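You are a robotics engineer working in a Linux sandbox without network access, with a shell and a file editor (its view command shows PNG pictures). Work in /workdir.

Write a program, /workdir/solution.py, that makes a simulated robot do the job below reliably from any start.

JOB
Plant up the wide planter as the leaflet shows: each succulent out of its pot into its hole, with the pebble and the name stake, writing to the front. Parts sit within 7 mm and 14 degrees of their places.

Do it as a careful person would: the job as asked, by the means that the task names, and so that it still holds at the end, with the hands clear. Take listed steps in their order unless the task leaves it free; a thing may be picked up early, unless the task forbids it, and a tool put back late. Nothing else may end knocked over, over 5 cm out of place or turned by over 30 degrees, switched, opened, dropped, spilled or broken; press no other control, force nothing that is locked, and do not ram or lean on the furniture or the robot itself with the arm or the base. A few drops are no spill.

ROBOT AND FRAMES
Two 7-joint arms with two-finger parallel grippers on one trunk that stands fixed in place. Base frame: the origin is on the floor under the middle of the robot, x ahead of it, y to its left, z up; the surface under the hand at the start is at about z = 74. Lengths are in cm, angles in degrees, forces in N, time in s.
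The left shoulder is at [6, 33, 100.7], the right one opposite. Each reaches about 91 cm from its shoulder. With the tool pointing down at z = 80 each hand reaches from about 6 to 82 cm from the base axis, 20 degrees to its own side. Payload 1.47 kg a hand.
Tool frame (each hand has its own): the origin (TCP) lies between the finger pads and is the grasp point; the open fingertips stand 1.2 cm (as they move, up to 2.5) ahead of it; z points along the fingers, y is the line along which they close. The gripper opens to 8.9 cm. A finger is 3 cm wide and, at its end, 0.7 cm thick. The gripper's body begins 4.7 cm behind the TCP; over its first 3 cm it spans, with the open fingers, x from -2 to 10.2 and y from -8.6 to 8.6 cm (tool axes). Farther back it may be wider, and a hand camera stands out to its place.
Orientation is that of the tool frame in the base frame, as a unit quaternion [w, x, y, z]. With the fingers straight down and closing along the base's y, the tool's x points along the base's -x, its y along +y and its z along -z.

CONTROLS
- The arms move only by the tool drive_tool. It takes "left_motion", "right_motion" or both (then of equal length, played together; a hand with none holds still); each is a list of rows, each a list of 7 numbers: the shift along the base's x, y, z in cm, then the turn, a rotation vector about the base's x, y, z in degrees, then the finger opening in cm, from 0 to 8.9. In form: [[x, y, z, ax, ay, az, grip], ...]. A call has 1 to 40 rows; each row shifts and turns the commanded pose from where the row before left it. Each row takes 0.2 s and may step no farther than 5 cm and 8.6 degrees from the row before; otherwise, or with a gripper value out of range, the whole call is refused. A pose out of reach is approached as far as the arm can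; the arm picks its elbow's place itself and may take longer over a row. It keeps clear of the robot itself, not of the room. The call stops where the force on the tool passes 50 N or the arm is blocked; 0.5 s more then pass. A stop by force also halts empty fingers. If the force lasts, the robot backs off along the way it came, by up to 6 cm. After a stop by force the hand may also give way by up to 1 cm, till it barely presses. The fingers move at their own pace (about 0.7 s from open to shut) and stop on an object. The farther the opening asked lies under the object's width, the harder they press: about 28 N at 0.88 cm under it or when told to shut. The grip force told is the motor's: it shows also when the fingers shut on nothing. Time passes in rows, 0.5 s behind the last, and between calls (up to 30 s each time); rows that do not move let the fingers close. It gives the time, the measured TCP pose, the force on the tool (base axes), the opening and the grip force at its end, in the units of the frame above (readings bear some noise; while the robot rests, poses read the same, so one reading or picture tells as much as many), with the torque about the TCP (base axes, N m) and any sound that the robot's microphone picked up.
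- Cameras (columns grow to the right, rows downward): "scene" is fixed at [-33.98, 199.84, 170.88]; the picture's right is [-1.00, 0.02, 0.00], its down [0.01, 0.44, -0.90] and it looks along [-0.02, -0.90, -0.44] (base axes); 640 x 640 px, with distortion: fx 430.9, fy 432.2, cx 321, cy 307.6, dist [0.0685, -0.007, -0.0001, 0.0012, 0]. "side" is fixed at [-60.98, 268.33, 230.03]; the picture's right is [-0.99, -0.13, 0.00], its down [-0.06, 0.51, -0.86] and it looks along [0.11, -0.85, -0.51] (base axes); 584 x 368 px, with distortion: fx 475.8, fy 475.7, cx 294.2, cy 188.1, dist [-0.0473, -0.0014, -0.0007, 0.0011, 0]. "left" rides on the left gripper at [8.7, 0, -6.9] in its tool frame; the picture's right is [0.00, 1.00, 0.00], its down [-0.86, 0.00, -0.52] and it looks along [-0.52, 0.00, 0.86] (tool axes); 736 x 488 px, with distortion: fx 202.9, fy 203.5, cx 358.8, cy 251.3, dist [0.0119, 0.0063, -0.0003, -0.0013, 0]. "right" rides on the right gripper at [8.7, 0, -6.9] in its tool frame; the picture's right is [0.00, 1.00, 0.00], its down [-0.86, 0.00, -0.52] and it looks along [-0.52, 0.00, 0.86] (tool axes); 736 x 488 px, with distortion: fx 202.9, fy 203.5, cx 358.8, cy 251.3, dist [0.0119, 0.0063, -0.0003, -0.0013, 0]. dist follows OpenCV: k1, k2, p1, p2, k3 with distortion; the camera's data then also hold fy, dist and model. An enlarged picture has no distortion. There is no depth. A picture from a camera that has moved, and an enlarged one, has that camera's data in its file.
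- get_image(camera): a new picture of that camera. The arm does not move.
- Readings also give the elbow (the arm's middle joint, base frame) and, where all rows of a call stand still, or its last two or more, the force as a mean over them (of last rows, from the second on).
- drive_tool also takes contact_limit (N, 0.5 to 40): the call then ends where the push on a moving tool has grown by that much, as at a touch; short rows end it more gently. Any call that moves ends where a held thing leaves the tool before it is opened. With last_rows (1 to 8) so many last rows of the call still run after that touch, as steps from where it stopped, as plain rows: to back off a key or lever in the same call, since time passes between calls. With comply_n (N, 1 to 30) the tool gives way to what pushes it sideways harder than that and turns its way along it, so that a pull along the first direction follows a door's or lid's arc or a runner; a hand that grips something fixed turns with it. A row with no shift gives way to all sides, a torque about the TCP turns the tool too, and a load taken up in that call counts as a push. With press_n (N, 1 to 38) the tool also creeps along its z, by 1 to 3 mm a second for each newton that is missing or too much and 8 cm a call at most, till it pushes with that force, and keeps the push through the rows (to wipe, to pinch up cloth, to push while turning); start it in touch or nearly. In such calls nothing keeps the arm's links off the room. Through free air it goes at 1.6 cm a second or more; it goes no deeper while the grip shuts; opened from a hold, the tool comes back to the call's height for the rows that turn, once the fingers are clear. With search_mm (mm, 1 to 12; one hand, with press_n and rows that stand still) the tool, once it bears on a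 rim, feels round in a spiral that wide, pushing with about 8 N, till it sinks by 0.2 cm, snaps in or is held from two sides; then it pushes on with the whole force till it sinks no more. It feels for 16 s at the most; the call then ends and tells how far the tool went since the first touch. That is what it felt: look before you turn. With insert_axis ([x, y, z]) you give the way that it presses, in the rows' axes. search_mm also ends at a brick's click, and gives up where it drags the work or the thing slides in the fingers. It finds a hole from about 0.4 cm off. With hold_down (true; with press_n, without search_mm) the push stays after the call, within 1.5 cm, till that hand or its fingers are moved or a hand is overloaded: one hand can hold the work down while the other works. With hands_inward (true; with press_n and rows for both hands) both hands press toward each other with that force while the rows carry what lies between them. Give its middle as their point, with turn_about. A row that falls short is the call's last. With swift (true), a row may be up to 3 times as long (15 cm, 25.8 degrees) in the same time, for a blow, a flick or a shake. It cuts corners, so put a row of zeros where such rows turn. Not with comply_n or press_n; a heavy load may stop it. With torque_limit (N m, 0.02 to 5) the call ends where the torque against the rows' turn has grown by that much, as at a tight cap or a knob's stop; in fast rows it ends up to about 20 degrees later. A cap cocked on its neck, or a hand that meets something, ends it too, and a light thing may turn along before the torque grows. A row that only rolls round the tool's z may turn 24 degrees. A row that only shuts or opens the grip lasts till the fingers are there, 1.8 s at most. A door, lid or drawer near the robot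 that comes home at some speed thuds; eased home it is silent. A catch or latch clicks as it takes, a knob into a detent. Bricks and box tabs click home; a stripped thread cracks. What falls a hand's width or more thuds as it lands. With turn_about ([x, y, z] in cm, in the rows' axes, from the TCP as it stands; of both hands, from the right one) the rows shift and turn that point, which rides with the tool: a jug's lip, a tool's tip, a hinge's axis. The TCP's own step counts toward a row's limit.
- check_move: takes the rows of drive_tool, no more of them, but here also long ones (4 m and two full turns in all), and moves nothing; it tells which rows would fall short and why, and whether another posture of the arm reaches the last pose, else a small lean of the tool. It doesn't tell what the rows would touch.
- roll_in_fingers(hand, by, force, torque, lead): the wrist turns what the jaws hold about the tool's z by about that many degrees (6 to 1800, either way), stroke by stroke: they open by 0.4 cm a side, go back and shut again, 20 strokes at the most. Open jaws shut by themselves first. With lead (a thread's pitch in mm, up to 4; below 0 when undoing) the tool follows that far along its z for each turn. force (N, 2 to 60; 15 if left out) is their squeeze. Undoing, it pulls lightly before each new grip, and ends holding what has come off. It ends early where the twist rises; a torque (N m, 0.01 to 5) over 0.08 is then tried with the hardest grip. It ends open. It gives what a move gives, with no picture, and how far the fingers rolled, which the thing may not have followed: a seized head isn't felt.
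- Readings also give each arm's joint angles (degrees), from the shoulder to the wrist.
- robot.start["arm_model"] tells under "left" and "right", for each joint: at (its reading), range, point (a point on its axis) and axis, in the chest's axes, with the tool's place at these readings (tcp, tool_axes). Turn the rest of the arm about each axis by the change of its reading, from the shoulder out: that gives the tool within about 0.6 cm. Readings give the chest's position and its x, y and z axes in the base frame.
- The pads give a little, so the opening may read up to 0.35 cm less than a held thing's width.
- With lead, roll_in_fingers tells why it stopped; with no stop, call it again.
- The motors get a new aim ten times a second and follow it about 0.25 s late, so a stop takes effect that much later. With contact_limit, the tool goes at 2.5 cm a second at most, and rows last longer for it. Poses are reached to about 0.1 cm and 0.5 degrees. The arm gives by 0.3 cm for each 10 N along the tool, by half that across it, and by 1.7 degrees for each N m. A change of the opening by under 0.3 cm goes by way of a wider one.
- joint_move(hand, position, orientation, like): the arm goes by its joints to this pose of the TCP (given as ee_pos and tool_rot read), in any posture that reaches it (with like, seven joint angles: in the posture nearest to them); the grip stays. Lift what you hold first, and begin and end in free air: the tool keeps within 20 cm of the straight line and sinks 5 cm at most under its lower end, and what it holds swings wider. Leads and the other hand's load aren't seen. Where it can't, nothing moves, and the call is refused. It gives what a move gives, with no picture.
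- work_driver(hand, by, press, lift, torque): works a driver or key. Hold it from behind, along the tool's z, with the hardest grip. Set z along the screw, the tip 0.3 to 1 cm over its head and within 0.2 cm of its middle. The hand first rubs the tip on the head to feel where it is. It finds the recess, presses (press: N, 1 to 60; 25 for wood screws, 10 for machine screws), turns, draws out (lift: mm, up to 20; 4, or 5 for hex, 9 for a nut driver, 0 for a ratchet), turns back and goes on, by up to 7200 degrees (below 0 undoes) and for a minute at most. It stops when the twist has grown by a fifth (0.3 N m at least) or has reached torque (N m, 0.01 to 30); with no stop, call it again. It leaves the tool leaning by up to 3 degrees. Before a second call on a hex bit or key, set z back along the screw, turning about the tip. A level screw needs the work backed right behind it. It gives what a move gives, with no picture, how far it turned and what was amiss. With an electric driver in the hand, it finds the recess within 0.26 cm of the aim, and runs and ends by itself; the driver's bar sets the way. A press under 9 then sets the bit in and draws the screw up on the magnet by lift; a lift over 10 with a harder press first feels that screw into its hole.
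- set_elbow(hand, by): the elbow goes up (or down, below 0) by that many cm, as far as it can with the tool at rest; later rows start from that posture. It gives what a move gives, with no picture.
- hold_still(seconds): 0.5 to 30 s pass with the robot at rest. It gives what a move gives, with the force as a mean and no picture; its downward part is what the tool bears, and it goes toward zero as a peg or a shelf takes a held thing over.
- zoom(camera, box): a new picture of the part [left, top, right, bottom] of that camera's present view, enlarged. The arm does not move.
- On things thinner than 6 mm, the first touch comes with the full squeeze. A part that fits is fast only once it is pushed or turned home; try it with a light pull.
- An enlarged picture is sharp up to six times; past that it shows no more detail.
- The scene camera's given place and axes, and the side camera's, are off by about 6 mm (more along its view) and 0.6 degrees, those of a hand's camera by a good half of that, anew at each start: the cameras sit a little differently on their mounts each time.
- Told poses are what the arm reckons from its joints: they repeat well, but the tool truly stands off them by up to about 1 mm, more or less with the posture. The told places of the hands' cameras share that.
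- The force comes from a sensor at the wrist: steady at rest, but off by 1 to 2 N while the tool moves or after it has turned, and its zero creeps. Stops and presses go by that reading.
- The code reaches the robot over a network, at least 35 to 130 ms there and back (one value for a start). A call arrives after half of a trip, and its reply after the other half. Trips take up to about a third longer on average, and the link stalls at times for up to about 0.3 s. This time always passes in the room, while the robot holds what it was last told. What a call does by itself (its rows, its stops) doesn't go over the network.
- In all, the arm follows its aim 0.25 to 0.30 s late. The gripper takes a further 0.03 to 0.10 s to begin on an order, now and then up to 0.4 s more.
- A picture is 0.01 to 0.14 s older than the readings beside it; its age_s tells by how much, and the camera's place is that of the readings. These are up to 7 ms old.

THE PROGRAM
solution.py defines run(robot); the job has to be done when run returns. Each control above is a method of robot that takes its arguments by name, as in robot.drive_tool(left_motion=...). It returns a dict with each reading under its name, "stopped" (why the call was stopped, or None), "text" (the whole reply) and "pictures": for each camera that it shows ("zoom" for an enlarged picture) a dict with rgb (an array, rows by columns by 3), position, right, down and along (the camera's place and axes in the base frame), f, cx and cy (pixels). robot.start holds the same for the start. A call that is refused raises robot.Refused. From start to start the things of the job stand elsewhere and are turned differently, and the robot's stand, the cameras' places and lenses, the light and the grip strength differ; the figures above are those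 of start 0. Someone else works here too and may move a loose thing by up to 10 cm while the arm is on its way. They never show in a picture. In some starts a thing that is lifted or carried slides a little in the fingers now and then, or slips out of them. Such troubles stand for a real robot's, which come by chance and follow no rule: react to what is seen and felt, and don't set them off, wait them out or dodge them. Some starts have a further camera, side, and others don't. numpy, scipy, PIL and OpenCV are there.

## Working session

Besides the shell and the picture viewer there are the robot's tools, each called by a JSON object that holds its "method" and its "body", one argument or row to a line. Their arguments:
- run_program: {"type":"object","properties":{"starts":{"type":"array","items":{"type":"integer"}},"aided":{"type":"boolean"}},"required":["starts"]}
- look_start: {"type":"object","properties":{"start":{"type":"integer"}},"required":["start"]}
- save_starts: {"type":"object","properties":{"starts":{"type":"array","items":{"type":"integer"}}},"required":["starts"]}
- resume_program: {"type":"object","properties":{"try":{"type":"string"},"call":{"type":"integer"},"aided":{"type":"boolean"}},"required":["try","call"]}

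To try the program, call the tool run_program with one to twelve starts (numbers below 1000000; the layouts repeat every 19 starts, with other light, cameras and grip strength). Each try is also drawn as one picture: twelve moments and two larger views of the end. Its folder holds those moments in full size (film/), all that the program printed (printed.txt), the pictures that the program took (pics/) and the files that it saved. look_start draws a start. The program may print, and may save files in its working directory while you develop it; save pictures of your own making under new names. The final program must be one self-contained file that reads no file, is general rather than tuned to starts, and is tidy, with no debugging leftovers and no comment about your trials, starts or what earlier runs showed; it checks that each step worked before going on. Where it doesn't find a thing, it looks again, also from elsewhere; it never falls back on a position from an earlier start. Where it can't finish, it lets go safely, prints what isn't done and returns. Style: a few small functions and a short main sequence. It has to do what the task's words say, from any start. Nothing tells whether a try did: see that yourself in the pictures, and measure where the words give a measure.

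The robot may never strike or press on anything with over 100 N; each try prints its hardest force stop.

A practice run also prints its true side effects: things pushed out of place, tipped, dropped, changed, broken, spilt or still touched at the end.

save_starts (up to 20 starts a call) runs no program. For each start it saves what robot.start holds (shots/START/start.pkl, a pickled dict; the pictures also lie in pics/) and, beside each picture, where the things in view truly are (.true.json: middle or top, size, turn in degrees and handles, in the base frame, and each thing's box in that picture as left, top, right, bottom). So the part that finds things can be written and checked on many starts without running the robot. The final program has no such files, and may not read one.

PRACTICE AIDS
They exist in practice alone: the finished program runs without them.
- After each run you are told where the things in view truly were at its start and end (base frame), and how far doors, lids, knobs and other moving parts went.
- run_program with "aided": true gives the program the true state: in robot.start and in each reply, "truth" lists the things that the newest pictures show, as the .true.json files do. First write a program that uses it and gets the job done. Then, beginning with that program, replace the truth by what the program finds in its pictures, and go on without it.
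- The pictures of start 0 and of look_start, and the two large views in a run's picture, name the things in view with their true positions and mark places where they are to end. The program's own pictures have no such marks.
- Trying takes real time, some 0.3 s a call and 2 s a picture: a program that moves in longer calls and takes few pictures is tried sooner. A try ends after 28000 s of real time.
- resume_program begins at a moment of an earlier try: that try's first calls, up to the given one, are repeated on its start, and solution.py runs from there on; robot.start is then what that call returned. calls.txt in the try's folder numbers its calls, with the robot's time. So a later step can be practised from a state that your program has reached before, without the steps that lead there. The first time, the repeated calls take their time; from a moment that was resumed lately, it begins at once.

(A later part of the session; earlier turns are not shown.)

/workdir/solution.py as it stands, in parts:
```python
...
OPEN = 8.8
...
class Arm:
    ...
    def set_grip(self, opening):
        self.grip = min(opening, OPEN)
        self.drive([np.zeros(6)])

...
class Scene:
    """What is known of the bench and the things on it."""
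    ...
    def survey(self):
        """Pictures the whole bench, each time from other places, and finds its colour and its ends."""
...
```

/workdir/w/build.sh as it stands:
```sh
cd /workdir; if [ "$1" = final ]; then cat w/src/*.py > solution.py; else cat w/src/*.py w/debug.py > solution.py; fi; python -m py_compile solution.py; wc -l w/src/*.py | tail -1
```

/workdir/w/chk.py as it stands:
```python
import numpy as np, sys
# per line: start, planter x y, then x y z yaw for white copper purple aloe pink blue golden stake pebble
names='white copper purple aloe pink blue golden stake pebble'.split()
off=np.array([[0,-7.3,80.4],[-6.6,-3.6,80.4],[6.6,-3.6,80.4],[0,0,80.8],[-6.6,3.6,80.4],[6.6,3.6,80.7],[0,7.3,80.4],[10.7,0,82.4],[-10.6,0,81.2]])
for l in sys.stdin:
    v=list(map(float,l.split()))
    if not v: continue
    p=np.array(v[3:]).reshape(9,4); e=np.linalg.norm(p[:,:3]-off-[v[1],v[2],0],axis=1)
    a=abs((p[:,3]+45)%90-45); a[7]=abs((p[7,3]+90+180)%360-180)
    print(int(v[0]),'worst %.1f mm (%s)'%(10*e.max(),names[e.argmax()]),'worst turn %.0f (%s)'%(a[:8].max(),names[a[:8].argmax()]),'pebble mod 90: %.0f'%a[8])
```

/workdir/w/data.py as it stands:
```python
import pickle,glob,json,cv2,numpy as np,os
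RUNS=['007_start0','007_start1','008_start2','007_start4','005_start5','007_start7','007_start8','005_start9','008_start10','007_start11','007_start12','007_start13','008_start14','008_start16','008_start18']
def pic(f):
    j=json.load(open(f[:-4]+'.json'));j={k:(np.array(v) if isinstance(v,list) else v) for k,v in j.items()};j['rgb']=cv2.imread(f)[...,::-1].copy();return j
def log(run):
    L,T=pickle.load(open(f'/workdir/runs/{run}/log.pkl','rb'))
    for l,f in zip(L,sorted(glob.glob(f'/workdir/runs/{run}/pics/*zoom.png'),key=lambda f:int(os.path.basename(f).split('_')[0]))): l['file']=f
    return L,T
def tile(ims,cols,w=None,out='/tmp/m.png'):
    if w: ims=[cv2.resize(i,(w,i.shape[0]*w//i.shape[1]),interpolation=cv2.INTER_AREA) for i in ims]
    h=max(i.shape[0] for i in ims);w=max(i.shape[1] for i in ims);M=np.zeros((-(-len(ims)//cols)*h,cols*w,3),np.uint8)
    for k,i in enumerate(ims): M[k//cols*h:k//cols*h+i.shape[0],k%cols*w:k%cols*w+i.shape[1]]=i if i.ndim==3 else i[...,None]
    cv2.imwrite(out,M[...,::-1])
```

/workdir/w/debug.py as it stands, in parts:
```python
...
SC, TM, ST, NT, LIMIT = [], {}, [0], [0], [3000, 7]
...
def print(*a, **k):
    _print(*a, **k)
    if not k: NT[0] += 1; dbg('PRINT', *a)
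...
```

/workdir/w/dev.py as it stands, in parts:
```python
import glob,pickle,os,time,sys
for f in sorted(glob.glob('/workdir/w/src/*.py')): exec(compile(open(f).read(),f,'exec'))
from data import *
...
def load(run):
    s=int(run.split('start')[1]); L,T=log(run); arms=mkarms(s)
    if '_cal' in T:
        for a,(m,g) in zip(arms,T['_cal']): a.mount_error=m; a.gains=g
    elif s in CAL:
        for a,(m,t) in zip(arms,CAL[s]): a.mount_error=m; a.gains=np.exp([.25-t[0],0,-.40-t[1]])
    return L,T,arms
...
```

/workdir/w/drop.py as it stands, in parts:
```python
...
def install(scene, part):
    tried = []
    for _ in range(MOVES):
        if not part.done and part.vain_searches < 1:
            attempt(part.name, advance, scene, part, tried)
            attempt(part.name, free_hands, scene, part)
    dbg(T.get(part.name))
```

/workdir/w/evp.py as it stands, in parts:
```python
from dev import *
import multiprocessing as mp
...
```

View /tmp/m2.png

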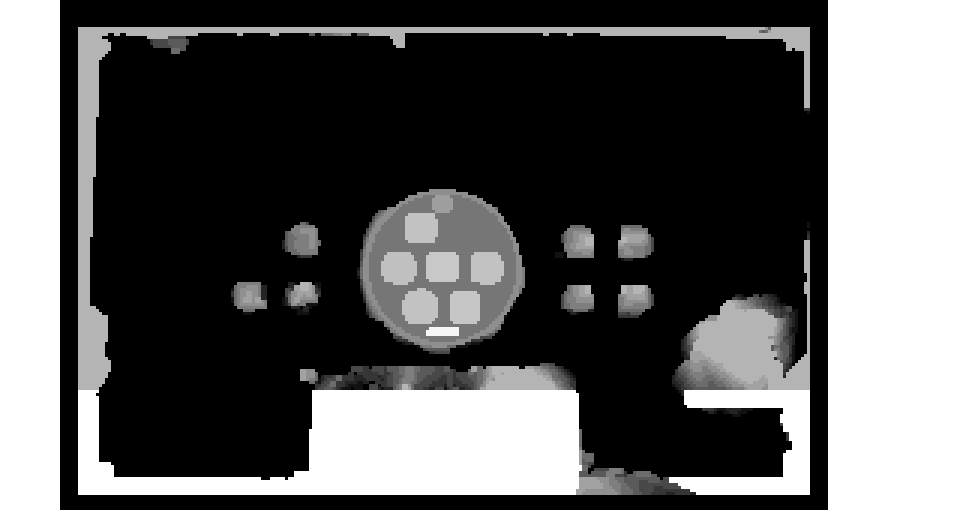

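```bash
cd /workdir; cat > w/exp11.py <<'E'

LIMIT[:] = 1200, 5
DROP = {}
def _run(robot):
    scene = Scene(robot); L0, T0 = pickle.load(open('/workdir/w/log303.pkl', 'rb'))
    scene.planter, scene.known = T0['_planter'], True
    for a, (m, g) in zip(scene.arms, T0['_cal']):
        a.mount_error, a.gains, a.back = m, g, scene.planter[0, 3] + 20
    for p in scene.parts[:8]: p.done = True
    for a in scene.arms: a.set_grip(OPEN)
    scene.survey()
    install(scene, scene.parts[8])
E
cat w/src/*.py w/debug.py w/drop.py w/exp11.py > solution.py; python -m py_compile solution.py
```

```text
(no output)
```

{"method": "resume_program", "body": {
  "try": "066_start303",
  "call": 507
}}

```text
start 303: the program ran to its end; ended at 1367 s after 238 calls; force stops 0; side effects: none; picture: runs/067_start303/film.png
truly, at the start (base frame, cm): white ghost plant middle [64.0, 25.7, 79.4], turned -90.0 degrees; coppertone sedum middle [72.9, 20.2, 78.2], turned -96.0 degrees; purple aeonium middle [56.2, 34.1, 78.2], turned 162.0 degrees; dwarf aloe middle [48.0, 16.5, 78.6], turned 145.0 degrees; pink echeveria middle [72.2, -42.7, 78.2], turned 165.0 degrees; blue chalk senecio middle [72.8, -26.7, 78.5], turned 74.0 degrees; golden sedum middle [63.0, -46.3, 79.1], turned -24.0 degrees; name stake middle [55.2, -44.5, 79.7], turned -90.0 degrees; river pebble middle [55.0, -38.0, 76.0], turned -90.0 degrees; golden sedum nursery pot middle [55.0, -29.5, 77.8], turned -90.0 degrees; dwarf aloe nursery pot middle [55.0, 16.5, 77.8], turned -90.0 degrees; three-pot board middle [59.5, -36.5, 75.7], turned -90.0 degrees; pink echeveria nursery pot middle [64.0, -29.5, 77.8], turned -90.0 degrees; blue chalk senecio nursery pot middle [64.0,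 -38.5, 77.8], turned -90.0 degrees; purple aeonium nursery pot middle [55.0, 25.5, 77.8], turned -90.0 degrees; coppertone sedum nursery pot middle [64.0, 16.5, 77.8], turned -90.0 degrees
truly, at the end (base frame, cm): white ghost plant middle [59.5, -13.9, 80.4], turned -1.0 degrees; coppertone sedum middle [53.1, -10.1, 80.4], turned -91.0 degrees; purple aeonium middle [66.6, -10.0, 80.4], turned 180.0 degrees; dwarf aloe middle [59.5, -6.4, 80.8], turned 0.0 degrees; pink echeveria middle [52.5, -3.0, 80.4], turned 89.0 degrees; blue chalk senecio middle [66.1, -2.9, 80.7], turned 1.0 degrees; golden sedum middle [59.4, 1.0, 80.4], turned -180.0 degrees; name stake middle [70.3, -6.5, 82.4], turned -89.0 degrees; river pebble middle [48.8, -6.7, 81.2], turned -179.0 degrees; wide planter middle [59.5, -6.5, 77.9], turned -90.0 degrees; dwarf aloe nursery pot middle [55.1, 16.5, 77.8], turned -90.0 degrees; coppertone sedum nursery pot middle [64.1, 16.5, 77.8], turned -90.0 degrees; four-pot board middle [59.6, 21.0, 75.1], turned -90.0 degrees; purple aeonium nursery pot middle [55.1, 25.4, 77.8], turned -90.0 degrees; white ghost plant nursery pot middle [64.0, 25.5, 77.8], turned -89.0 degrees; planting leaflet middle [87.0, -5.8, 87.3], turned -89.0 degrees
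pink echeveria: the right hand was stopped on its way
```

```bash
cd /workdir; sh w/build.sh final; sed 's/  like [-a-z0-9.]*//g' runs/067_start303/dbg.txt | cut -c1-220; grep -h -o '"name": "planting leaflet"[^}]*' shots/18/pics/*.true.json | head -1; python - <<'E'
import json,glob
for f in glob.glob('/workdir/shots/18/**/*.true.json',recursive=True):
    d=json.load(open(f))
    for t in (d if isinstance(d,list) else d.get('things',[])):
        if 'leaflet' in t['name']: print(t); break
E
```

```text
 1320 total
6 survey ends [np.float64(54.5), np.float64(-67.0)] [array([1.02, 1.  , 1.01]), array([0.98, 1.  , 1.03])]
 PINK E not at [74.  -7.5 84. ] 1.8
 PINK E [ 89.05 -40.91  76.49] tilt 86 1.8
14   grasp right 4.2 [ 85.  -36.3  77.6 -18.3 -22.9   0.  128.7] [54.89]
14   gripped 0.0
14     stop drive_tool 3 [86.79, -37.08, 81.22] d): touch 
14 dragged [array([ 79.4, -43.3,  80.8,   0.1, -32.8,   0. , 180.4])]
20 survey ends [np.float64(54.5), np.float64(-67.0)] [array([1.02, 1.  , 1.  ]), array([0.98, 1.  , 1.03])]
28   rim 0.89
28 planter [59.38 -6.45] 0.17 None
 PINK E [ 88.25 -42.03  76.79] tilt 82 1.8
36 PINK E [ 88.25 -42.03  76.79] tilt 82 1.8
36   grasp right 4.2 [ 85.1 -38.5  77.7 -37.3 -30.3   0.  134. ] [52.38]
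36   gripped 0.0
36     stop drive_tool 3 [85.76, -38.38, 81.04] d): touch 
36 dragged [array([ 78.3, -44.6,  80.6,  -0. , -32.9,   0. , 179.9])]
42 survey ends [np.float64(54.5), np.float64(-67.0)] [array([1.02, 1.  , 1.01]), array([0.98, 1.  , 1.03])]
50   rim 0.90
50 planter [59.37 -6.48] 0.1 None
 PINK E [ 87.88 -42.59  76.4 ] tilt 88 1.8
58 PINK E [ 87.88 -42.59  76.4 ] tilt 88 1.8
58   grasp right 4.2 [ 83.6 -38.2  77.7 -17.4 -20.4   0.  132.5] [6.04]
  cover 0.56 59   gripped 4.16
59   weight 1.2 low
59   goal [ 37.1 -10.2  77.5  24.9  14.8  -0.  299.9] [12.51]
59     stop joint_move None [83.28, -37.78, 98.0] ld thing left the tool 
59 PRINT pink echeveria: the right hand was stopped on its way
 PINK E [ 77.47 -31.91  76.54] tilt 84 1.8
67 PINK E [ 77.47 -31.91  76.54] tilt 84 1.8
67   grasp right 4.6 [ 77.4 -32.2  77.3  19.4  -5.9   0.  122.9] [4.65]
  cover 0.62 68   gripped 5.24
68   weight 0.5 low
68   goal [ 35.3  -6.7  81.1 -67.5 -18.1   0.  105.1] [9.14]
68     stop drive_tool None [77.29, -32.2, 98.9]  ['s far as the arm can: row 2 (row 2: the arm is stretched; short by 1.2 cm and 0.0 degrees)']
68     stop drive_tool 3 [35.24, -6.73, 81.27] d): touch 
 PINK E [35.38 -7.64 80.59] tilt 0 1.8
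72   grasp left 4.6 [35.4 -7.6 81.4  0.  -0.   0.  26.6] [0.]
  cover 0.69 73   gripped 4.6
73   weight 0.7 
73   goal [ 52.7  -2.9  83.8  -0.   -0.3   0.  210.4] [0.6]
74   rim 0.81
74     stop drive_tool 3 [52.71, -2.9, 83.65] ): touch 
74   insert True [ 0.06 -0.05 -0.18] 0
76   seated pink e True [-0.14  0.11  0.29] [0.83] None
76 None
76 real 739 cpu 81 {'drive_tool': (37, array([ 120., 1018.])), 'joint_move': (105, array([330., 277.])), 'zoom': (76, array([106.,   0.])), 'drive_toolc': (18, array([104.,  72.]))}
76 elbow {'drive_tool': (np.float64(-54.9), 68, array([ 51., -38.,   3., 152.,  -4.,  57., 149.])), 'q3': 28.7, 'joint_move': (np.float64(-59.8), 54, array([-41.,  36.,  28., 105., -23.,  -6., -72.]))}
```

```bash
cd /workdir/w; R=$(ls -d ../runs/0{53,58,62,64}_* | xargs -n1 basename); time python evp.py /tmp/new.pkl $R > /dev/null; sed 's#/workdir/w/src/#/workdir/w/src_bak_065/#' dev.py > dev_old.py; sed 's/from dev import/from dev_old import/' evp.py > evp_old.py; python evp_old.py /tmp/old.pkl $R > /dev/null; python - <<'E'
import pickle
a,b=[pickle.load(open(f'/tmp/{k}.pkl','rb')) for k in ('old','new')]
n=0
for r in a:
    for k in a[r] or {}:
        n+=1
        if a[r][k]!=b[r][k]: print(r,k,a[r][k],'->',b[r][k])
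print(n, 'lowest', sorted((v[1],k,r[9:]) for r in b for k,v in (b[r] or {}).items())[:6], 'worst rank', sorted((v[0],k,r[9:]) for r in b for k,v in (b[r] or {}).items())[-5:])
E
cd ..; awk 'length>120' solution.py; diff w/final_065.py solution.py
```

```text
053_start211 r (1, 3.1, 0.0) -> (0, 3.1, 0.0)
053_start224 n (0, 2.2, 0.0) -> (0, 2.3, 0.0)
053_start225 r (0, 1.4, 0.0) -> (0, 1.7, 0.1)
053_start253 n (1, 1.8, 0.0) -> (1, 1.8, 0.1)
058_start260 n (0, 1.5, 0.0) -> (0, 1.4, 0.0)
058_start264 n (4, 2.4, 0.0) -> (4, 1.8, 0.0)
058_start264 r (1, 1.9, 0.0) -> (1, 2.0, 0.1)
058_start267 r (1, 1.5, 0.0) -> (1, 1.6, 0.0)
064_start276 n (0, 2.0, 0.0) -> (0, 1.9, 0.0)
064_start276 r (2, 1.6, 0.0) -> (2, 1.7, 0.0)
064_start283 n (2, 1.6, 0.0) -> (1, 1.5, 0.0)
064_start284 r (1, 1.9, 0.0) -> (1, 2.4, 0.1)
064_start286 r (2, 1.9, 0.0) -> (0, 1.9, 0.0)
103 lowest [(1.1, 'n', '269'), (1.2, 'n', '286'), (1.4, 'n', '222'), (1.4, 'n', '260'), (1.4, 'n', '268'), (1.4, 'n', '284')] worst rank [(3, 'r', '274'), (4, 'n', '264'), (4, 'r', '285'), (6, 'r', '266'), (7, 'r', '268')]
490a491
>         saturation[(self.rgb[..., 0] > 248) & (abs(saturation - 0.28) < 0.06)] = 0.34  # overexposed wood seems pale
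640c641
< MOUTH = [(ring(RIM_INSIDE, z, 60), {"red": -1, "pale": -1}) for z in (RIM, SOIL)]
---
> MOUTH = [(ring(RIM_INSIDE, z, 60), {"red": -1, "pale": -1, "wood": -1}) for z in (RIM, SOIL)]
840c841
<         self.filled, self.holder = np.ones(SPACE.shape[:3], bool), None
---
>         self.filled, self.bulky, self.holder = np.ones(SPACE.shape[:3], bool), None, None
858c859
<         patches, count = ndimage.label(ndimage.binary_erosion(votes(self.overview, "wood", GROUND) > 0.3, iterations=3))
---
>         patches, count = ndimage.label(ndimage.binary_erosion(votes(self.overview, "wood", GROUND) > 0.3, iterations=2))
861c862,864
<         wood = GROUND[patches == 1 + np.bincount(patches.ravel())[1:].argmax()]
---
>         largest = patches == 1 + np.bincount(patches.ravel())[1:].argmax()
>         rows, columns = largest.sum(1, keepdims=True), largest.sum(0)
>         wood = GROUND[(rows > rows.max() / 4) & (columns > columns.max() / 4)]
862a866
>         self.bulky = ndimage.grey_opening(self.on_bench & ~largest, (21, 41))
914c918,919
<         possible = (area & ndimage.maximum_filter(self.on_bench, (21, 1)))[..., None] & (behind < 11)
---
>         low = SPACE[..., 2] < BENCH + part.foot + 1
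>         possible = (area & ndimage.maximum_filter(self.on_bench, (21, 1)))[..., None] & ((behind < 11) | low)
960c965
<         if max(likeness(fitted), likeness(frame)) < 1:
---
>         if max(likeness(fitted), likeness(frame)) < 1 - 0.2 * part.vain_searches:
1003c1008,1009
<         heights[(heights == BENCH + 10) & (GROUND[..., 0] > self.arms[0].back)] = BENCH + 30  # the leaflet
---
>         at_the_back = GROUND[..., 0] > self.arms[0].back
>         heights[at_the_back & (self.bulky | (heights == BENCH + 10))] = BENCH + 30  # the leaflet and the wall
real	3m10.627s
user	5m53.747s
sys	0m17.878s
```

{"method": "run_program", "body": {
  "starts": [412,413,414,415,416,417,418,419,420,421,422,423]
}}

```text
start 412: the program ran to its end; ended at 736 s after 393 calls; force stops 0; side effects: none; picture: runs/068_start412/film.png
truly, at the start (base frame, cm): white ghost plant middle [63.9, 40.8, 79.4], turned -90.0 degrees; coppertone sedum middle [71.0, 35.4, 78.2], turned 165.0 degrees; purple aeonium middle [55.1, 52.1, 76.3], turned 172.0 degrees; dwarf aloe middle [46.9, 35.7, 78.6], turned 129.0 degrees; pink echeveria middle [43.0, -32.5, 76.3], turned 80.0 degrees; blue chalk senecio middle [61.9, -37.1, 78.5], turned -56.0 degrees; golden sedum middle [46.7, -14.0, 78.2], turned 78.0 degrees; name stake middle [55.2, -29.5, 79.7], turned -90.0 degrees; river pebble middle [53.1, -24.5, 76.0], turned 174.0 degrees; dwarf aloe nursery pot middle [54.9, 31.7, 77.8], turned -90.0 degrees; golden sedum nursery pot middle [55.0, -14.5, 77.8], turned -90.0 degrees; purple aeonium nursery pot middle [54.9, 40.7, 77.8], turned -90.0 degrees; coppertone sedum nursery pot middle [63.9, 31.7, 77.8], turned -90.0 degrees; four-pot board middle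 [59.4, 36.2, 75.1], turned -90.0 degrees; wide planter middle [59.5, 8.5, 77.9], turned -90.0 degrees; pink echeveria nursery pot middle [64.0, -14.5, 77.8], turned -90.0 degrees
truly, at the end (base frame, cm): white ghost plant middle [59.3, 1.0, 80.4], turned 3.0 degrees; coppertone sedum middle [52.8, 4.9, 80.4], turned 1.0 degrees; purple aeonium middle [66.1, 4.8, 80.4], turned 88.0 degrees; dwarf aloe middle [59.6, 8.5, 80.8], turned 94.0 degrees; pink echeveria middle [52.8, 12.2, 80.4], turned -4.0 degrees; blue chalk senecio middle [66.2, 12.3, 80.7], turned 91.0 degrees; golden sedum middle [59.6, 15.6, 80.4], turned 96.0 degrees; name stake middle [70.4, 8.6, 82.4], turned -90.0 degrees; river pebble middle [48.8, 8.5, 81.2], turned 82.0 degrees; purple aeonium nursery pot middle [54.9, 40.7, 77.8], turned -90.0 degrees; dwarf aloe nursery pot middle [54.9, 31.7, 77.8], turned -90.0 degrees; four-pot board middle [59.4, 36.2, 75.1], turned -90.0 degrees; white ghost plant nursery pot middle [64.0, 40.8, 77.8], turned -90.0 degrees; coppertone sedum nursery pot middle [63.9, 31.7, 77.8], turned -90.0 degrees; golden sedum nursery pot middle [55.0, -14.5, 77.8], turned -90.0 degrees; three-pot board middle [59.5, -21.5, 75.7], turned -90.0 degrees
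golden sedum: the fingers did not get hold of it
pink echeveria: it left the fingers
All parts are in place.

start 413: the program ran to its end; ended at 685 s after 366 calls; force stops 0; side effects: none; picture: runs/068_start413/film.png
truly, at the start (base frame, cm): white ghost plant middle [74.0, 25.7, 79.4], turned -90.0 degrees; coppertone sedum middle [57.9, 28.2, 78.2], turned -18.0 degrees; purple aeonium middle [68.7, 32.9, 78.2], turned 1.0 degrees; dwarf aloe middle [67.1, 9.8, 78.6], turned -89.0 degrees; pink echeveria middle [79.2, -45.7, 79.1], turned -134.0 degrees; blue chalk senecio middle [58.3, -24.9, 78.5], turned -78.0 degrees; golden sedum middle [56.8, -47.4, 78.2], turned 70.0 degrees; name stake middle [66.1, -44.0, 79.7], turned -89.0 degrees; river pebble middle [65.7, -37.5, 76.0], turned -89.0 degrees; dwarf aloe nursery pot middle [65.0, 16.5, 77.8], turned -90.0 degrees; purple aeonium nursery pot middle [65.0, 25.5, 77.8], turned -90.0 degrees; wide planter middle [69.5, -6.5, 77.9], turned -90.0 degrees; coppertone sedum nursery pot middle [74.0, 16.5, 77.8], turned -90.0 degrees; four-pot board middle [69.5, 21.0, 75.1], turned -90.0 degrees; golden sedum nursery pot middle [65.6, -29.0, 77.8], turned -89.0 degrees; white ghost plant nursery pot middle [74.0, 25.5, 77.8], turned -90.0 degrees
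truly, at the end (base frame, cm): white ghost plant middle [69.7, -14.0, 80.4], turned -180.0 degrees; coppertone sedum middle [62.8, -10.0, 80.4], turned 2.0 degrees; purple aeonium middle [76.3, -9.9, 80.4], turned -88.0 degrees; dwarf aloe middle [69.4, -6.6, 80.8], turned 0.0 degrees; pink echeveria middle [63.2, -3.0, 80.4], turned -90.0 degrees; blue chalk senecio middle [76.0, -2.9, 80.7], turned -92.0 degrees; golden sedum middle [69.5, 0.7, 80.4], turned -1.0 degrees; name stake middle [80.4, -6.4, 82.4], turned -89.0 degrees; river pebble middle [58.9, -6.7, 81.2], turned -149.0 degrees; golden sedum nursery pot middle [65.6, -29.0, 77.8], turned -89.0 degrees; purple aeonium nursery pot middle [65.0, 25.5, 77.8], turned -90.0 degrees
All parts are in place.

start 414: the program ran to its end; ended at 755 s after 411 calls; force stops 0; side effects: none; picture: runs/068_start414/film.png
truly, at the start (base frame, cm): white ghost plant middle [74.0, 40.7, 79.4], turned -90.0 degrees; coppertone sedum middle [82.7, 34.4, 78.2], turned -147.0 degrees; purple aeonium middle [55.1, 30.7, 78.2], turned 69.0 degrees; dwarf aloe middle [65.0, 31.5, 79.8], turned -90.0 degrees; pink echeveria middle [57.6, -30.7, 78.2], turned -64.0 degrees; blue chalk senecio middle [72.3, -36.2, 78.5], turned 119.0 degrees; golden sedum middle [54.3, -19.1, 76.2], turned 171.0 degrees; name stake middle [65.2, -29.5, 79.7], turned -90.0 degrees; river pebble middle [65.0, -23.0, 76.0], turned -90.0 degrees; golden sedum nursery pot middle [65.0, -14.5, 77.8], turned -90.0 degrees; three-pot board middle [69.5, -21.5, 75.7], turned -90.0 degrees
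truly, at the end (base frame, cm): white ghost plant middle [69.4, 1.2, 80.4], turned -89.0 degrees; coppertone sedum middle [62.9, 4.7, 80.4], turned 180.0 degrees; purple aeonium middle [75.9, 4.9, 80.4], turned 4.0 degrees; dwarf aloe middle [69.4, 8.5, 80.8], turned -90.0 degrees; pink echeveria middle [62.7, 12.1, 80.4], turned -1.0 degrees; blue chalk senecio middle [76.2, 12.1, 80.7], turned 0.0 degrees; golden sedum middle [69.5, 15.5, 80.4], turned 3.0 degrees; name stake middle [80.2, 8.5, 82.4], turned -89.0 degrees; river pebble middle [59.0, 8.3, 81.2], turned -89.0 degrees; purple aeonium nursery pot middle [65.0, 40.5, 77.8], turned -90.0 degrees; dwarf aloe nursery pot middle [65.0, 31.5, 77.8], turned -90.0 degrees
coppertone sedum: the fingers did not get hold of it
All parts are in place.

start 415: the program ran to its end; ended at 864 s after 486 calls; force stops 0; side effects: bowl pot ghost tipped; picture: runs/068_start415/film.png
truly, at the start (base frame, cm): white ghost plant middle [69.0, 35.7, 79.4], turned -90.0 degrees; coppertone sedum middle [50.1, 37.0, 78.2], turned 25.0 degrees; purple aeonium middle [51.0, 21.5, 78.2], turned -83.0 degrees; dwarf aloe middle [59.8, 44.8, 78.6], turned -163.0 degrees; pink echeveria middle [47.9, -42.6, 76.4], turned -72.0 degrees; blue chalk senecio middle [62.7, -42.0, 78.5], turned 178.0 degrees; golden sedum middle [53.0, -16.4, 78.2], turned -116.0 degrees; name stake middle [59.7, -33.6, 79.7], turned -93.0 degrees; river pebble middle [59.8, -27.1, 76.0], turned -93.0 degrees; dwarf aloe nursery pot middle [60.0, 26.5, 77.8], turned -90.0 degrees; wide planter middle [64.5, 3.5, 77.9], turned -90.0 degrees; purple aeonium nursery pot middle [60.0, 35.5, 77.8], turned -90.0 degrees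; coppertone sedum nursery pot middle [69.0, 26.5, 77.8], turned -90.0 degrees; four-pot board middle [64.5, 31.0, 75.1], turned -90.0 degrees; white ghost plant nursery pot middle [69.0, 35.5, 77.8], turned -90.0 degrees; golden sedum nursery pot middle [60.2, -18.6, 77.8], turned -93.0 degrees
truly, at the end (base frame, cm): white ghost plant middle [64.4, -3.7, 80.4], turned -89.0 degrees; coppertone sedum middle [57.8, -0.3, 80.4], turned 89.0 degrees; purple aeonium middle [71.1, 0.0, 80.4], turned -91.0 degrees; dwarf aloe middle [64.5, 3.3, 80.8], turned -89.0 degrees; pink echeveria middle [57.9, 6.7, 80.4], turned 91.0 degrees; blue chalk senecio middle [71.1, 6.9, 80.7], turned -91.0 degrees; golden sedum middle [64.5, 10.8, 80.4], turned -177.0 degrees; name stake middle [75.0, 3.4, 82.4], turned -90.0 degrees; river pebble middle [53.9, 3.5, 81.2], turned 176.0 degrees; purple aeonium nursery pot middle [60.0, 35.5, 77.8], turned -90.0 degrees; dwarf aloe nursery pot middle [60.0, 26.5, 77.8], turned -90.0 degrees; white ghost plant nursery pot middle [66.8, 37.5, 78.6], turned 170.0 degrees; golden sedum nursery pot middle [60.2, -18.6, 77.8], turned -93.0 degrees; four-pot board middle [64.5, 31.0, 75.1], turned -90.0 degrees
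white ghost plant: the left hand was stopped on its way up
coppertone sedum: the left hand was stopped on its way
All parts are in place.

start 416: the program ran to its end; ended at 665 s after 344 calls; force stops 0; side effects: none; picture: runs/068_start416/film.png
truly, at the start (base frame, cm): white ghost plant middle [69.5, 35.9, 79.4], turned -88.0 degrees; coppertone sedum middle [59.4, 45.1, 78.2], turned 20.0 degrees; purple aeonium middle [50.0, 32.1, 78.2], turned 93.0 degrees; dwarf aloe middle [50.8, 22.0, 78.6], turned -105.0 degrees; pink echeveria middle [50.3, -31.3, 78.2], turned 20.0 degrees; blue chalk senecio middle [53.6, -40.9, 78.5], turned -27.0 degrees; golden sedum middle [52.6, -16.9, 78.2], turned -88.0 degrees; name stake middle [60.2, -34.5, 79.7], turned -90.0 degrees; river pebble middle [60.0, -28.0, 76.0], turned -90.0 degrees; golden sedum nursery pot middle [60.0, -19.5, 77.8], turned -90.0 degrees; dwarf aloe nursery pot middle [60.9, 26.3, 77.8], turned -88.0 degrees; purple aeonium nursery pot middle [60.5, 35.3, 77.8], turned -88.0 degrees; three-pot board middle [64.5, -26.5, 75.7], turned -90.0 degrees; pink echeveria nursery pot middle [69.0, -19.5, 77.8], turned -90.0 degrees; blue chalk senecio nursery pot middle [69.0, -28.5, 77.8], turned -90.0 degrees; coppertone sedum nursery pot middle [69.9, 26.7, 77.8], turned -88.0 degrees
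truly, at the end (base frame, cm): white ghost plant middle [64.5, -3.6, 80.4], turned -90.0 degrees; coppertone sedum middle [57.8, 0.1, 80.4], turned 90.0 degrees; purple aeonium middle [70.8, 0.0, 80.4], turned -2.0 degrees; dwarf aloe middle [64.5, 3.6, 80.8], turned 179.0 degrees; pink echeveria middle [57.6, 7.1, 80.4], turned 2.0 degrees; blue chalk senecio middle [71.4, 7.2, 80.7], turned 90.0 degrees; golden sedum middle [64.3, 10.9, 80.4], turned -86.0 degrees; name stake middle [75.5, 3.5, 82.4], turned -90.0 degrees; river pebble middle [53.8, 3.5, 81.2], turned -152.0 degrees; purple aeonium nursery pot middle [60.5, 35.3, 77.8], turned -88.0 degrees; dwarf aloe nursery pot middle [60.9, 26.3, 77.8], turned -88.0 degrees; golden sedum nursery pot middle [60.0, -19.5, 77.8], turned -90.0 degrees
All parts are in place.

start 417: the program ran to its end; ended at 1110 s after 581 calls; force stops 0; side effects: none; picture: runs/068_start417/film.png
truly, at the start (base frame, cm): white ghost plant middle [64.0, 25.7, 79.4], turned -90.0 degrees; coppertone sedum middle [72.9, 20.2, 78.2], turned -96.0 degrees; purple aeonium middle [56.2, 34.1, 78.2], turned 162.0 degrees; dwarf aloe middle [48.0, 16.5, 78.6], turned 145.0 degrees; pink echeveria middle [72.2, -42.7, 78.2], turned 165.0 degrees; blue chalk senecio middle [72.8, -26.7, 78.5], turned 74.0 degrees; golden sedum middle [63.0, -46.3, 79.1], turned -24.0 degrees; name stake middle [55.2, -44.5, 79.7], turned -90.0 degrees; river pebble middle [55.0, -38.0, 76.0], turned -90.0 degrees; golden sedum nursery pot middle [55.0, -29.5, 77.8], turned -90.0 degrees; three-pot board middle [59.5, -36.5, 75.7], turned -90.0 degrees; blue chalk senecio nursery pot middle [64.0, -38.5, 77.8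], turned -90.0 degrees; pink echeveria nursery pot middle [64.0, -29.5, 77.8], turned -90.0 degrees; dwarf aloe nursery pot middle [55.0, 16.5, 77.8], turned -90.0 degrees; wide planter middle [59.5, -6.5, 77.9], turned -90.0 degrees; purple aeonium nursery pot middle [55.0, 25.5, 77.8], turned -90.0 degrees
truly, at the end (base frame, cm): white ghost plant middle [59.4, -13.7, 80.4], turned 2.0 degrees; coppertone sedum middle [53.0, -10.2, 80.4], turned -180.0 degrees; purple aeonium middle [66.2, -10.2, 80.4], turned 178.0 degrees; dwarf aloe middle [59.5, -6.3, 80.8], turned -89.0 degrees; pink echeveria middle [52.7, -3.1, 80.4], turned 90.0 degrees; blue chalk senecio middle [66.3, -2.7, 80.7], turned 90.0 degrees; golden sedum middle [59.6, 0.8, 80.4], turned 87.0 degrees; name stake middle [70.3, -6.5, 82.4], turned -90.0 degrees; river pebble middle [48.8, -6.5, 81.2], turned -1.0 degrees; golden sedum nursery pot middle [55.0, -29.5, 77.8], turned -90.0 degrees; purple aeonium nursery pot middle [55.1, 25.4, 77.8], turned -90.0 degrees; three-pot board middle [59.5, -36.5, 75.7], turned -90.0 degrees; blue chalk senecio nursery pot middle [64.0, -38.5, 77.8], turned -90.0 degrees; dwarf aloe nursery pot middle [55.1, 16.5, 77.8], turned -90.0 degrees; pink echeveria nursery pot middle [64.0, -29.5, 77.8], turned -90.0 degrees; white ghost plant nursery pot middle [64.1, 25.5, 77.8], turned -90.0 degrees
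dwarf aloe: the right hand was stopped on its way
golden sedum: it left the fingers
coppertone sedum: it left the fingers
All parts are in place.

start 418: the program ran to its end; ended at 861 s after 454 calls; force stops 0; side effects: none; picture: runs/068_start418/film.png
truly, at the start (base frame, cm): white ghost plant middle [64.2, 24.8, 79.4], turned -89.0 degrees; coppertone sedum middle [45.3, 19.5, 78.2], turned -105.0 degrees; purple aeonium middle [45.6, 11.9, 78.2], turned -94.0 degrees; dwarf aloe middle [72.9, 19.7, 78.6], turned 90.0 degrees; pink echeveria middle [43.6, -40.2, 76.4], turned -83.0 degrees; blue chalk senecio middle [63.9, -38.6, 79.7], turned -90.0 degrees; golden sedum middle [60.5, -46.0, 79.1], turned 161.0 degrees; name stake middle [55.2, -44.5, 79.7], turned -90.0 degrees; river pebble middle [55.0, -38.0, 76.0], turned -90.0 degrees; wide planter middle [59.5, -6.5, 77.9], turned -90.0 degrees; dwarf aloe nursery pot middle [55.4, 15.5, 77.8], turned -89.0 degrees; coppertone sedum nursery pot middle [64.4, 15.7, 77.8], turned -89.0 degrees; purple aeonium nursery pot middle [55.2, 24.5, 77.8], turned -89.0 degrees; four-pot board middle [59.8, 20.1, 75.1], turned -89.0 degrees; white ghost plant nursery pot middle [64.2, 24.7, 77.8], turned -89.0 degrees; golden sedum nursery pot middle [55.0, -29.5, 77.8], turned -90.0 degrees
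truly, at the end (base frame, cm): white ghost plant middle [59.5, -13.8, 80.4], turned -180.0 degrees; coppertone sedum middle [53.0, -10.0, 80.4], turned -92.0 degrees; purple aeonium middle [65.9, -10.1, 80.4], turned -1.0 degrees; dwarf aloe middle [59.4, -6.3, 80.8], turned -180.0 degrees; pink echeveria middle [52.8, -3.2, 80.4], turned 91.0 degrees; blue chalk senecio middle [66.0, -2.8, 80.7], turned 1.0 degrees; golden sedum middle [59.3, 0.9, 80.4], turned -84.0 degrees; name stake middle [70.1, -6.4, 82.4], turned -89.0 degrees; river pebble middle [48.9, -6.5, 81.2], turned -1.0 degrees; golden sedum nursery pot middle [55.0, -29.5, 77.8], turned -90.0 degrees; purple aeonium nursery pot middle [55.2, 24.5, 77.8], turned -89.0 degrees; three-pot board middle [59.5, -36.5, 75.7], turned -90.0 degrees; blue chalk senecio nursery pot middle [64.0, -38.4, 77.8], turned -90.0 degrees; pink echeveria nursery pot middle [64.0, -29.5, 77.8], turned -90.0 degrees; dwarf aloe nursery pot middle [55.4, 15.5, 77.8], turned -89.0 degrees; white ghost plant nursery pot middle [64.2, 24.6, 77.8], turned -89.0 degrees
purple aeonium: the right hand was stopped on its way
coppertone sedum: it left the fingers
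All parts are in place.

start 419: the program ran to its end; ended at 701 s after 386 calls; force stops 0; side effects: none; picture: runs/068_start419/film.png
truly, at the start (base frame, cm): white ghost plant middle [63.1, 34.7, 79.4], turned -91.0 degrees; coppertone sedum middle [71.3, 30.2, 78.2], turned -180.0 degrees; purple aeonium middle [52.3, 44.1, 78.2], turned 83.0 degrees; dwarf aloe middle [43.1, 18.6, 76.1], turned -62.0 degrees; pink echeveria middle [44.4, -30.8, 76.2], turned 14.0 degrees; blue chalk senecio middle [61.0, -42.1, 78.5], turned 28.0 degrees; golden sedum middle [73.0, -22.0, 78.2], turned 20.0 degrees; name stake middle [55.2, -34.5, 79.7], turned -90.0 degrees; river pebble middle [55.0, -28.0, 76.0], turned -90.0 degrees; golden sedum nursery pot middle [55.0, -19.5, 77.8], turned -90.0 degrees; dwarf aloe nursery pot middle [54.0, 25.7, 77.8], turned -91.0 degrees; pink echeveria nursery pot middle [64.0, -19.5, 77.8], turned -90.0 degrees; purple aeonium nursery pot middle [54.2, 34.7, 77.8], turned -91.0 degrees; three-pot board middle [59.5, -26.5, 75.7], turned -90.0 degrees; blue chalk senecio nursery pot middle [64.0, -28.5, 77.8], turned -90.0 degrees; coppertone sedum nursery pot middle [63.0, 25.5, 77.8], turned -91.0 degrees
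truly, at the end (base frame, cm): white ghost plant middle [59.3, -3.8, 80.4], turned -90.0 degrees; coppertone sedum middle [53.0, -0.1, 80.4], turned 0.0 degrees; purple aeonium middle [65.9, -0.5, 80.4], turned 90.0 degrees; dwarf aloe middle [59.7, 3.4, 80.8], turned 91.0 degrees; pink echeveria middle [53.0, 6.9, 80.4], turned 173.0 degrees; blue chalk senecio middle [66.2, 7.0, 80.7], turned -179.0 degrees; golden sedum middle [59.8, 10.6, 80.4], turned 90.0 degrees; name stake middle [70.0, 3.6, 82.4], turned -90.0 degrees; river pebble middle [49.1, 3.5, 81.2], turned -151.0 degrees; purple aeonium nursery pot middle [54.2, 34.7, 77.8], turned -91.0 degrees; dwarf aloe nursery pot middle [54.0, 25.7, 77.8], turned -91.0 degrees; golden sedum nursery pot middle [55.0, -19.5, 77.8], turned -90.0 degrees; four-pot board middle [58.6, 30.1, 75.1], turned -91.0 degrees; white ghost plant nursery pot middle [63.1, 34.4, 77.8], turned -91.0 degrees; three-pot board middle [59.5, -26.5, 75.7], turned -90.0 degrees; blue chalk senecio nursery pot middle [64.0, -28.5, 77.8], turned -90.0 degrees
coppertone sedum: the fingers did not get hold of it
All parts are in place.

start 420: the program ran to its end; ended at 738 s after 405 calls; force stops 0; side effects: none; picture: runs/068_start420/film.png
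truly, at the start (base frame, cm): white ghost plant middle [64.0, 35.7, 79.4], turned -90.0 degrees; coppertone sedum middle [73.1, 32.9, 78.2], turned 146.0 degrees; purple aeonium middle [54.5, 46.6, 76.3], turned 98.0 degrees; dwarf aloe middle [47.9, 32.4, 78.6], turned -160.0 degrees; pink echeveria middle [48.2, -36.8, 78.2], turned -105.0 degrees; blue chalk senecio middle [47.8, -28.0, 78.5], turned 93.0 degrees; golden sedum middle [66.2, -36.1, 79.1], turned 41.0 degrees; name stake middle [55.2, -34.5, 79.7], turned -90.0 degrees; river pebble middle [55.0, -28.0, 76.0], turned -90.0 degrees; dwarf aloe nursery pot middle [55.0, 26.5, 77.8], turned -90.0 degrees; golden sedum nursery pot middle [55.0, -19.5, 77.8], turned -90.0 degrees; wide planter middle [59.5, 3.5, 77.9], turned -90.0 degrees; purple aeonium nursery pot middle [55.0, 35.5, 77.8], turned -90.0 degrees; coppertone sedum nursery pot middle [64.0, 26.5, 77.8], turned -90.0 degrees; pink echeveria nursery pot middle [64.0, -19.5, 77.8], turned -90.0 degrees; three-pot board middle [59.5, -26.5, 75.7], turned -90.0 degrees
truly, at the end (base frame, cm): white ghost plant middle [59.4, -3.8, 80.4], turned 1.0 degrees; coppertone sedum middle [52.7, -0.2, 80.4], turned 91.0 degrees; purple aeonium middle [65.8, 0.1, 80.4], turned 0.0 degrees; dwarf aloe middle [59.5, 3.5, 80.8], turned 179.0 degrees; pink echeveria middle [52.5, 7.1, 80.4], turned 1.0 degrees; blue chalk senecio middle [66.1, 7.3, 80.7], turned 87.0 degrees; golden sedum middle [59.3, 10.7, 80.4], turned 1.0 degrees; name stake middle [70.4, 3.6, 82.4], turned -90.0 degrees; river pebble middle [48.9, 3.5, 81.2], turned -90.0 degrees; purple aeonium nursery pot middle [55.0, 35.5, 77.8], turned -90.0 degrees; dwarf aloe nursery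 pot middle [55.0, 26.5, 77.8], turned -90.0 degrees; golden sedum nursery pot middle [55.0, -19.5, 77.8], turned -90.0 degrees; four-pot board middle [59.5, 31.0, 75.1], turned -90.0 degrees; white ghost plant nursery pot middle [64.1, 35.5, 77.8], turned -90.0 degrees; three-pot board middle [59.5, -26.5, 75.7], turned -90.0 degrees; blue chalk senecio nursery pot middle [64.0, -28.5, 77.8], turned -90.0 degrees
All parts are in place.

start 421: the program ran to its end; ended at 881 s after 480 calls; force stops 0; side effects: none; picture: runs/068_start421/film.png
truly, at the start (base frame, cm): white ghost plant middle [64.5, 41.4, 79.4], turned -94.0 degrees; coppertone sedum middle [70.8, 27.7, 78.2], turned 47.0 degrees; purple aeonium middle [45.1, 38.7, 78.2], turned -23.0 degrees; dwarf aloe middle [54.9, 32.8, 79.8], turned -94.0 degrees; pink echeveria middle [45.5, -26.5, 78.2], turned -127.0 degrees; blue chalk senecio middle [60.9, -36.3, 78.5], turned 134.0 degrees; golden sedum middle [50.0, -35.4, 78.2], turned -144.0 degrees; name stake middle [55.9, -30.2, 79.7], turned -89.0 degrees; river pebble middle [55.5, -23.7, 76.0], turned -89.0 degrees; wide planter middle [59.5, 8.5, 77.9], turned -90.0 degrees; dwarf aloe nursery pot middle [54.9, 32.8, 77.8], turned -94.0 degrees; golden sedum nursery pot middle [55.3, -15.2, 77.8], turned -89.0 degrees; coppertone sedum nursery pot middle [63.9, 32.2, 77.8], turned -94.0 degrees; three-pot board middle [59.9, -22.1, 75.7], turned -89.0 degrees; pink echeveria nursery pot middle [64.3, -15.0, 77.8], turned -89.0 degrees; blue chalk senecio nursery pot middle [64.5, -24.0, 77.8], turned -89.0 degrees
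truly, at the end (base frame, cm): white ghost plant middle [59.7, 1.2, 80.4], turned -178.0 degrees; coppertone sedum middle [52.7, 5.0, 80.4], turned 0.0 degrees; purple aeonium middle [65.8, 5.0, 80.4], turned -1.0 degrees; dwarf aloe middle [59.6, 8.6, 80.8], turned -88.0 degrees; pink echeveria middle [52.5, 12.4, 80.4], turned 1.0 degrees; blue chalk senecio middle [66.1, 12.0, 80.7], turned -84.0 degrees; golden sedum middle [59.7, 15.9, 80.4], turned -175.0 degrees; name stake middle [69.9, 8.6, 82.4], turned -90.0 degrees; river pebble middle [49.1, 8.7, 81.2], turned -77.0 degrees; purple aeonium nursery pot middle [55.5, 41.8, 77.8], turned -94.0 degrees; dwarf aloe nursery pot middle [54.9, 32.8, 77.8], turned -94.0 degrees; four-pot board middle [59.7, 37.0, 75.1], turned -94.0 degrees; white ghost plant nursery pot middle [64.5, 41.2, 77.8], turned -94.0 degrees; coppertone sedum nursery pot middle [63.9, 32.2, 77.8], turned -94.0 degrees; golden sedum nursery pot middle [55.3, -15.2, 77.8], turned -89.0 degrees; three-pot board middle [59.9, -22.1, 75.7], turned -89.0 degrees
river pebble: the right hand was stopped on its way
pink echeveria: the right hand was stopped on its way
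All parts are in place.

start 422: the program ran to its end; ended at 693 s after 388 calls; force stops 0; side effects: none; picture: runs/068_start422/film.png
truly, at the start (base frame, cm): white ghost plant middle [69.0, 30.7, 79.4], turned -90.0 degrees; coppertone sedum middle [57.5, 39.5, 78.2], turned -40.0 degrees; purple aeonium middle [51.2, 25.5, 78.2], turned -8.0 degrees; dwarf aloe middle [75.6, 21.3, 78.6], turned 80.0 degrees; pink echeveria middle [69.2, -24.3, 79.4], turned -90.0 degrees; blue chalk senecio middle [52.9, -28.6, 78.5], turned 20.0 degrees; golden sedum middle [78.2, -30.6, 78.2], turned 89.0 degrees; name stake middle [60.2, -39.5, 79.7], turned -90.0 degrees; river pebble middle [60.0, -33.0, 76.0], turned -90.0 degrees; dwarf aloe nursery pot middle [60.0, 21.5, 77.8], turned -90.0 degrees; purple aeonium nursery pot middle [60.0, 30.5, 77.8], turned -90.0 degrees; wide planter middle [64.5, -1.5, 77.9], turned -90.0 degrees; coppertone sedum nursery pot middle [69.0, 21.5, 77.8], turned -90.0 degrees; four-pot board middle [64.5, 26.0, 75.1], turned -90.0 degrees; white ghost plant nursery pot middle [69.0, 30.5, 77.8], turned -90.0 degrees
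truly, at the end (base frame, cm): white ghost plant middle [64.9, -8.6, 80.4], turned 180.0 degrees; coppertone sedum middle [57.7, -5.1, 80.4], turned 0.0 degrees; purple aeonium middle [70.8, -5.0, 80.4], turned 3.0 degrees; dwarf aloe middle [64.6, -1.4, 80.8], turned 3.0 degrees; pink echeveria middle [57.8, 2.2, 80.4], turned 0.0 degrees; blue chalk senecio middle [71.2, 2.0, 80.7], turned -2.0 degrees; golden sedum middle [64.6, 5.5, 80.4], turned 88.0 degrees; name stake middle [75.0, -1.4, 82.4], turned -90.0 degrees; river pebble middle [53.9, -1.5, 81.2], turned 179.0 degrees; purple aeonium nursery pot middle [60.0, 30.5, 77.8], turned -90.0 degrees; golden sedum nursery pot middle [60.0, -24.5, 77.8], turned -90.0 degrees; dwarf aloe nursery pot middle [60.0, 21.5, 77.8], turned -90.0 degrees; three-pot board middle [64.5, -31.5, 75.7], turned -90.0 degrees
All parts are in place.

start 423: the program ran to its end; ended at 1173 s after 630 calls; force stops 0; side effects: none; picture: runs/068_start423/film.png
truly, at the start (base frame, cm): white ghost plant middle [63.8, 41.4, 79.4], turned -88.0 degrees; coppertone sedum middle [45.2, 35.2, 78.2], turned -56.0 degrees; purple aeonium middle [71.3, 40.3, 78.2], turned 112.0 degrees; dwarf aloe middle [49.9, 22.6, 76.2], turned -107.0 degrees; pink echeveria middle [44.5, -36.7, 76.2], turned 30.0 degrees; blue chalk senecio middle [61.3, -36.9, 78.5], turned -104.0 degrees; golden sedum middle [55.6, -7.5, 78.6], turned 98.0 degrees; name stake middle [55.2, -29.5, 79.7], turned -90.0 degrees; river pebble middle [55.9, -24.4, 76.0], turned 167.0 degrees; golden sedum nursery pot middle [55.0, -14.5, 77.8], turned -90.0 degrees; dwarf aloe nursery pot middle [55.2, 31.9, 77.8], turned -88.0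 degrees; pink echeveria nursery pot middle [64.0, -14.5, 77.8], turned -90.0 degrees; three-pot board middle [59.5, -21.5, 75.7], turned -90.0 degrees; wide planter middle [59.5, 8.5, 77.9], turned -90.0 degrees; purple aeonium nursery pot middle [54.9, 40.9, 77.8], turned -88.0 degrees; blue chalk senecio nursery pot middle [64.0, -23.5, 77.8], turned -90.0 degrees
truly, at the end (base frame, cm): white ghost plant middle [59.3, 1.3, 80.4], turned 0.0 degrees; coppertone sedum middle [52.8, 5.0, 80.4], turned -1.0 degrees; purple aeonium middle [66.4, 4.8, 80.4], turned -180.0 degrees; dwarf aloe middle [59.6, 8.6, 80.8], turned -5.0 degrees; pink echeveria middle [53.0, 12.0, 80.4], turned -178.0 degrees; blue chalk senecio middle [66.2, 12.0, 80.7], turned 0.0 degrees; golden sedum middle [59.5, 15.9, 80.4], turned 90.0 degrees; name stake middle [70.1, 8.5, 82.4], turned -90.0 degrees; river pebble middle [48.8, 8.6, 81.2], turned 80.0 degrees; purple aeonium nursery pot middle [54.9, 40.9, 77.8], turned -88.0 degrees; dwarf aloe nursery pot middle [55.2, 31.9, 77.8], turned -88.0 degrees; four-pot board middle [59.6, 36.5, 75.1], turned -88.0 degrees; white ghost plant nursery pot middle [63.9, 41.2, 77.8], turned -88.0 degrees; coppertone sedum nursery pot middle [64.2, 32.2, 77.8], turned -88.0 degrees; golden sedum nursery pot middle [55.0, -14.5, 77.8], turned -90.0 degrees; three-pot board middle [59.5, -21.5, 75.7], turned -90.0 degrees
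pink echeveria: the fingers did not get hold of it
pink echeveria: it left the fingers
All parts are in place.
```

```bash
cd /workdir && cmp solution.py runs/068_start412/solution.py && echo same; ls runs/068_start415; ls runs/068_start415/pics | wc -l; cat runs/068_start415/printed.txt; python w/chk.py 2>&1 | tail -30
```

```text
same
calls.txt
film
film.png
pics
printed.txt
solution.py
262
white ghost plant: the left hand was stopped on its way up
coppertone sedum: the left hand was stopped on its way
All parts are in place.
```

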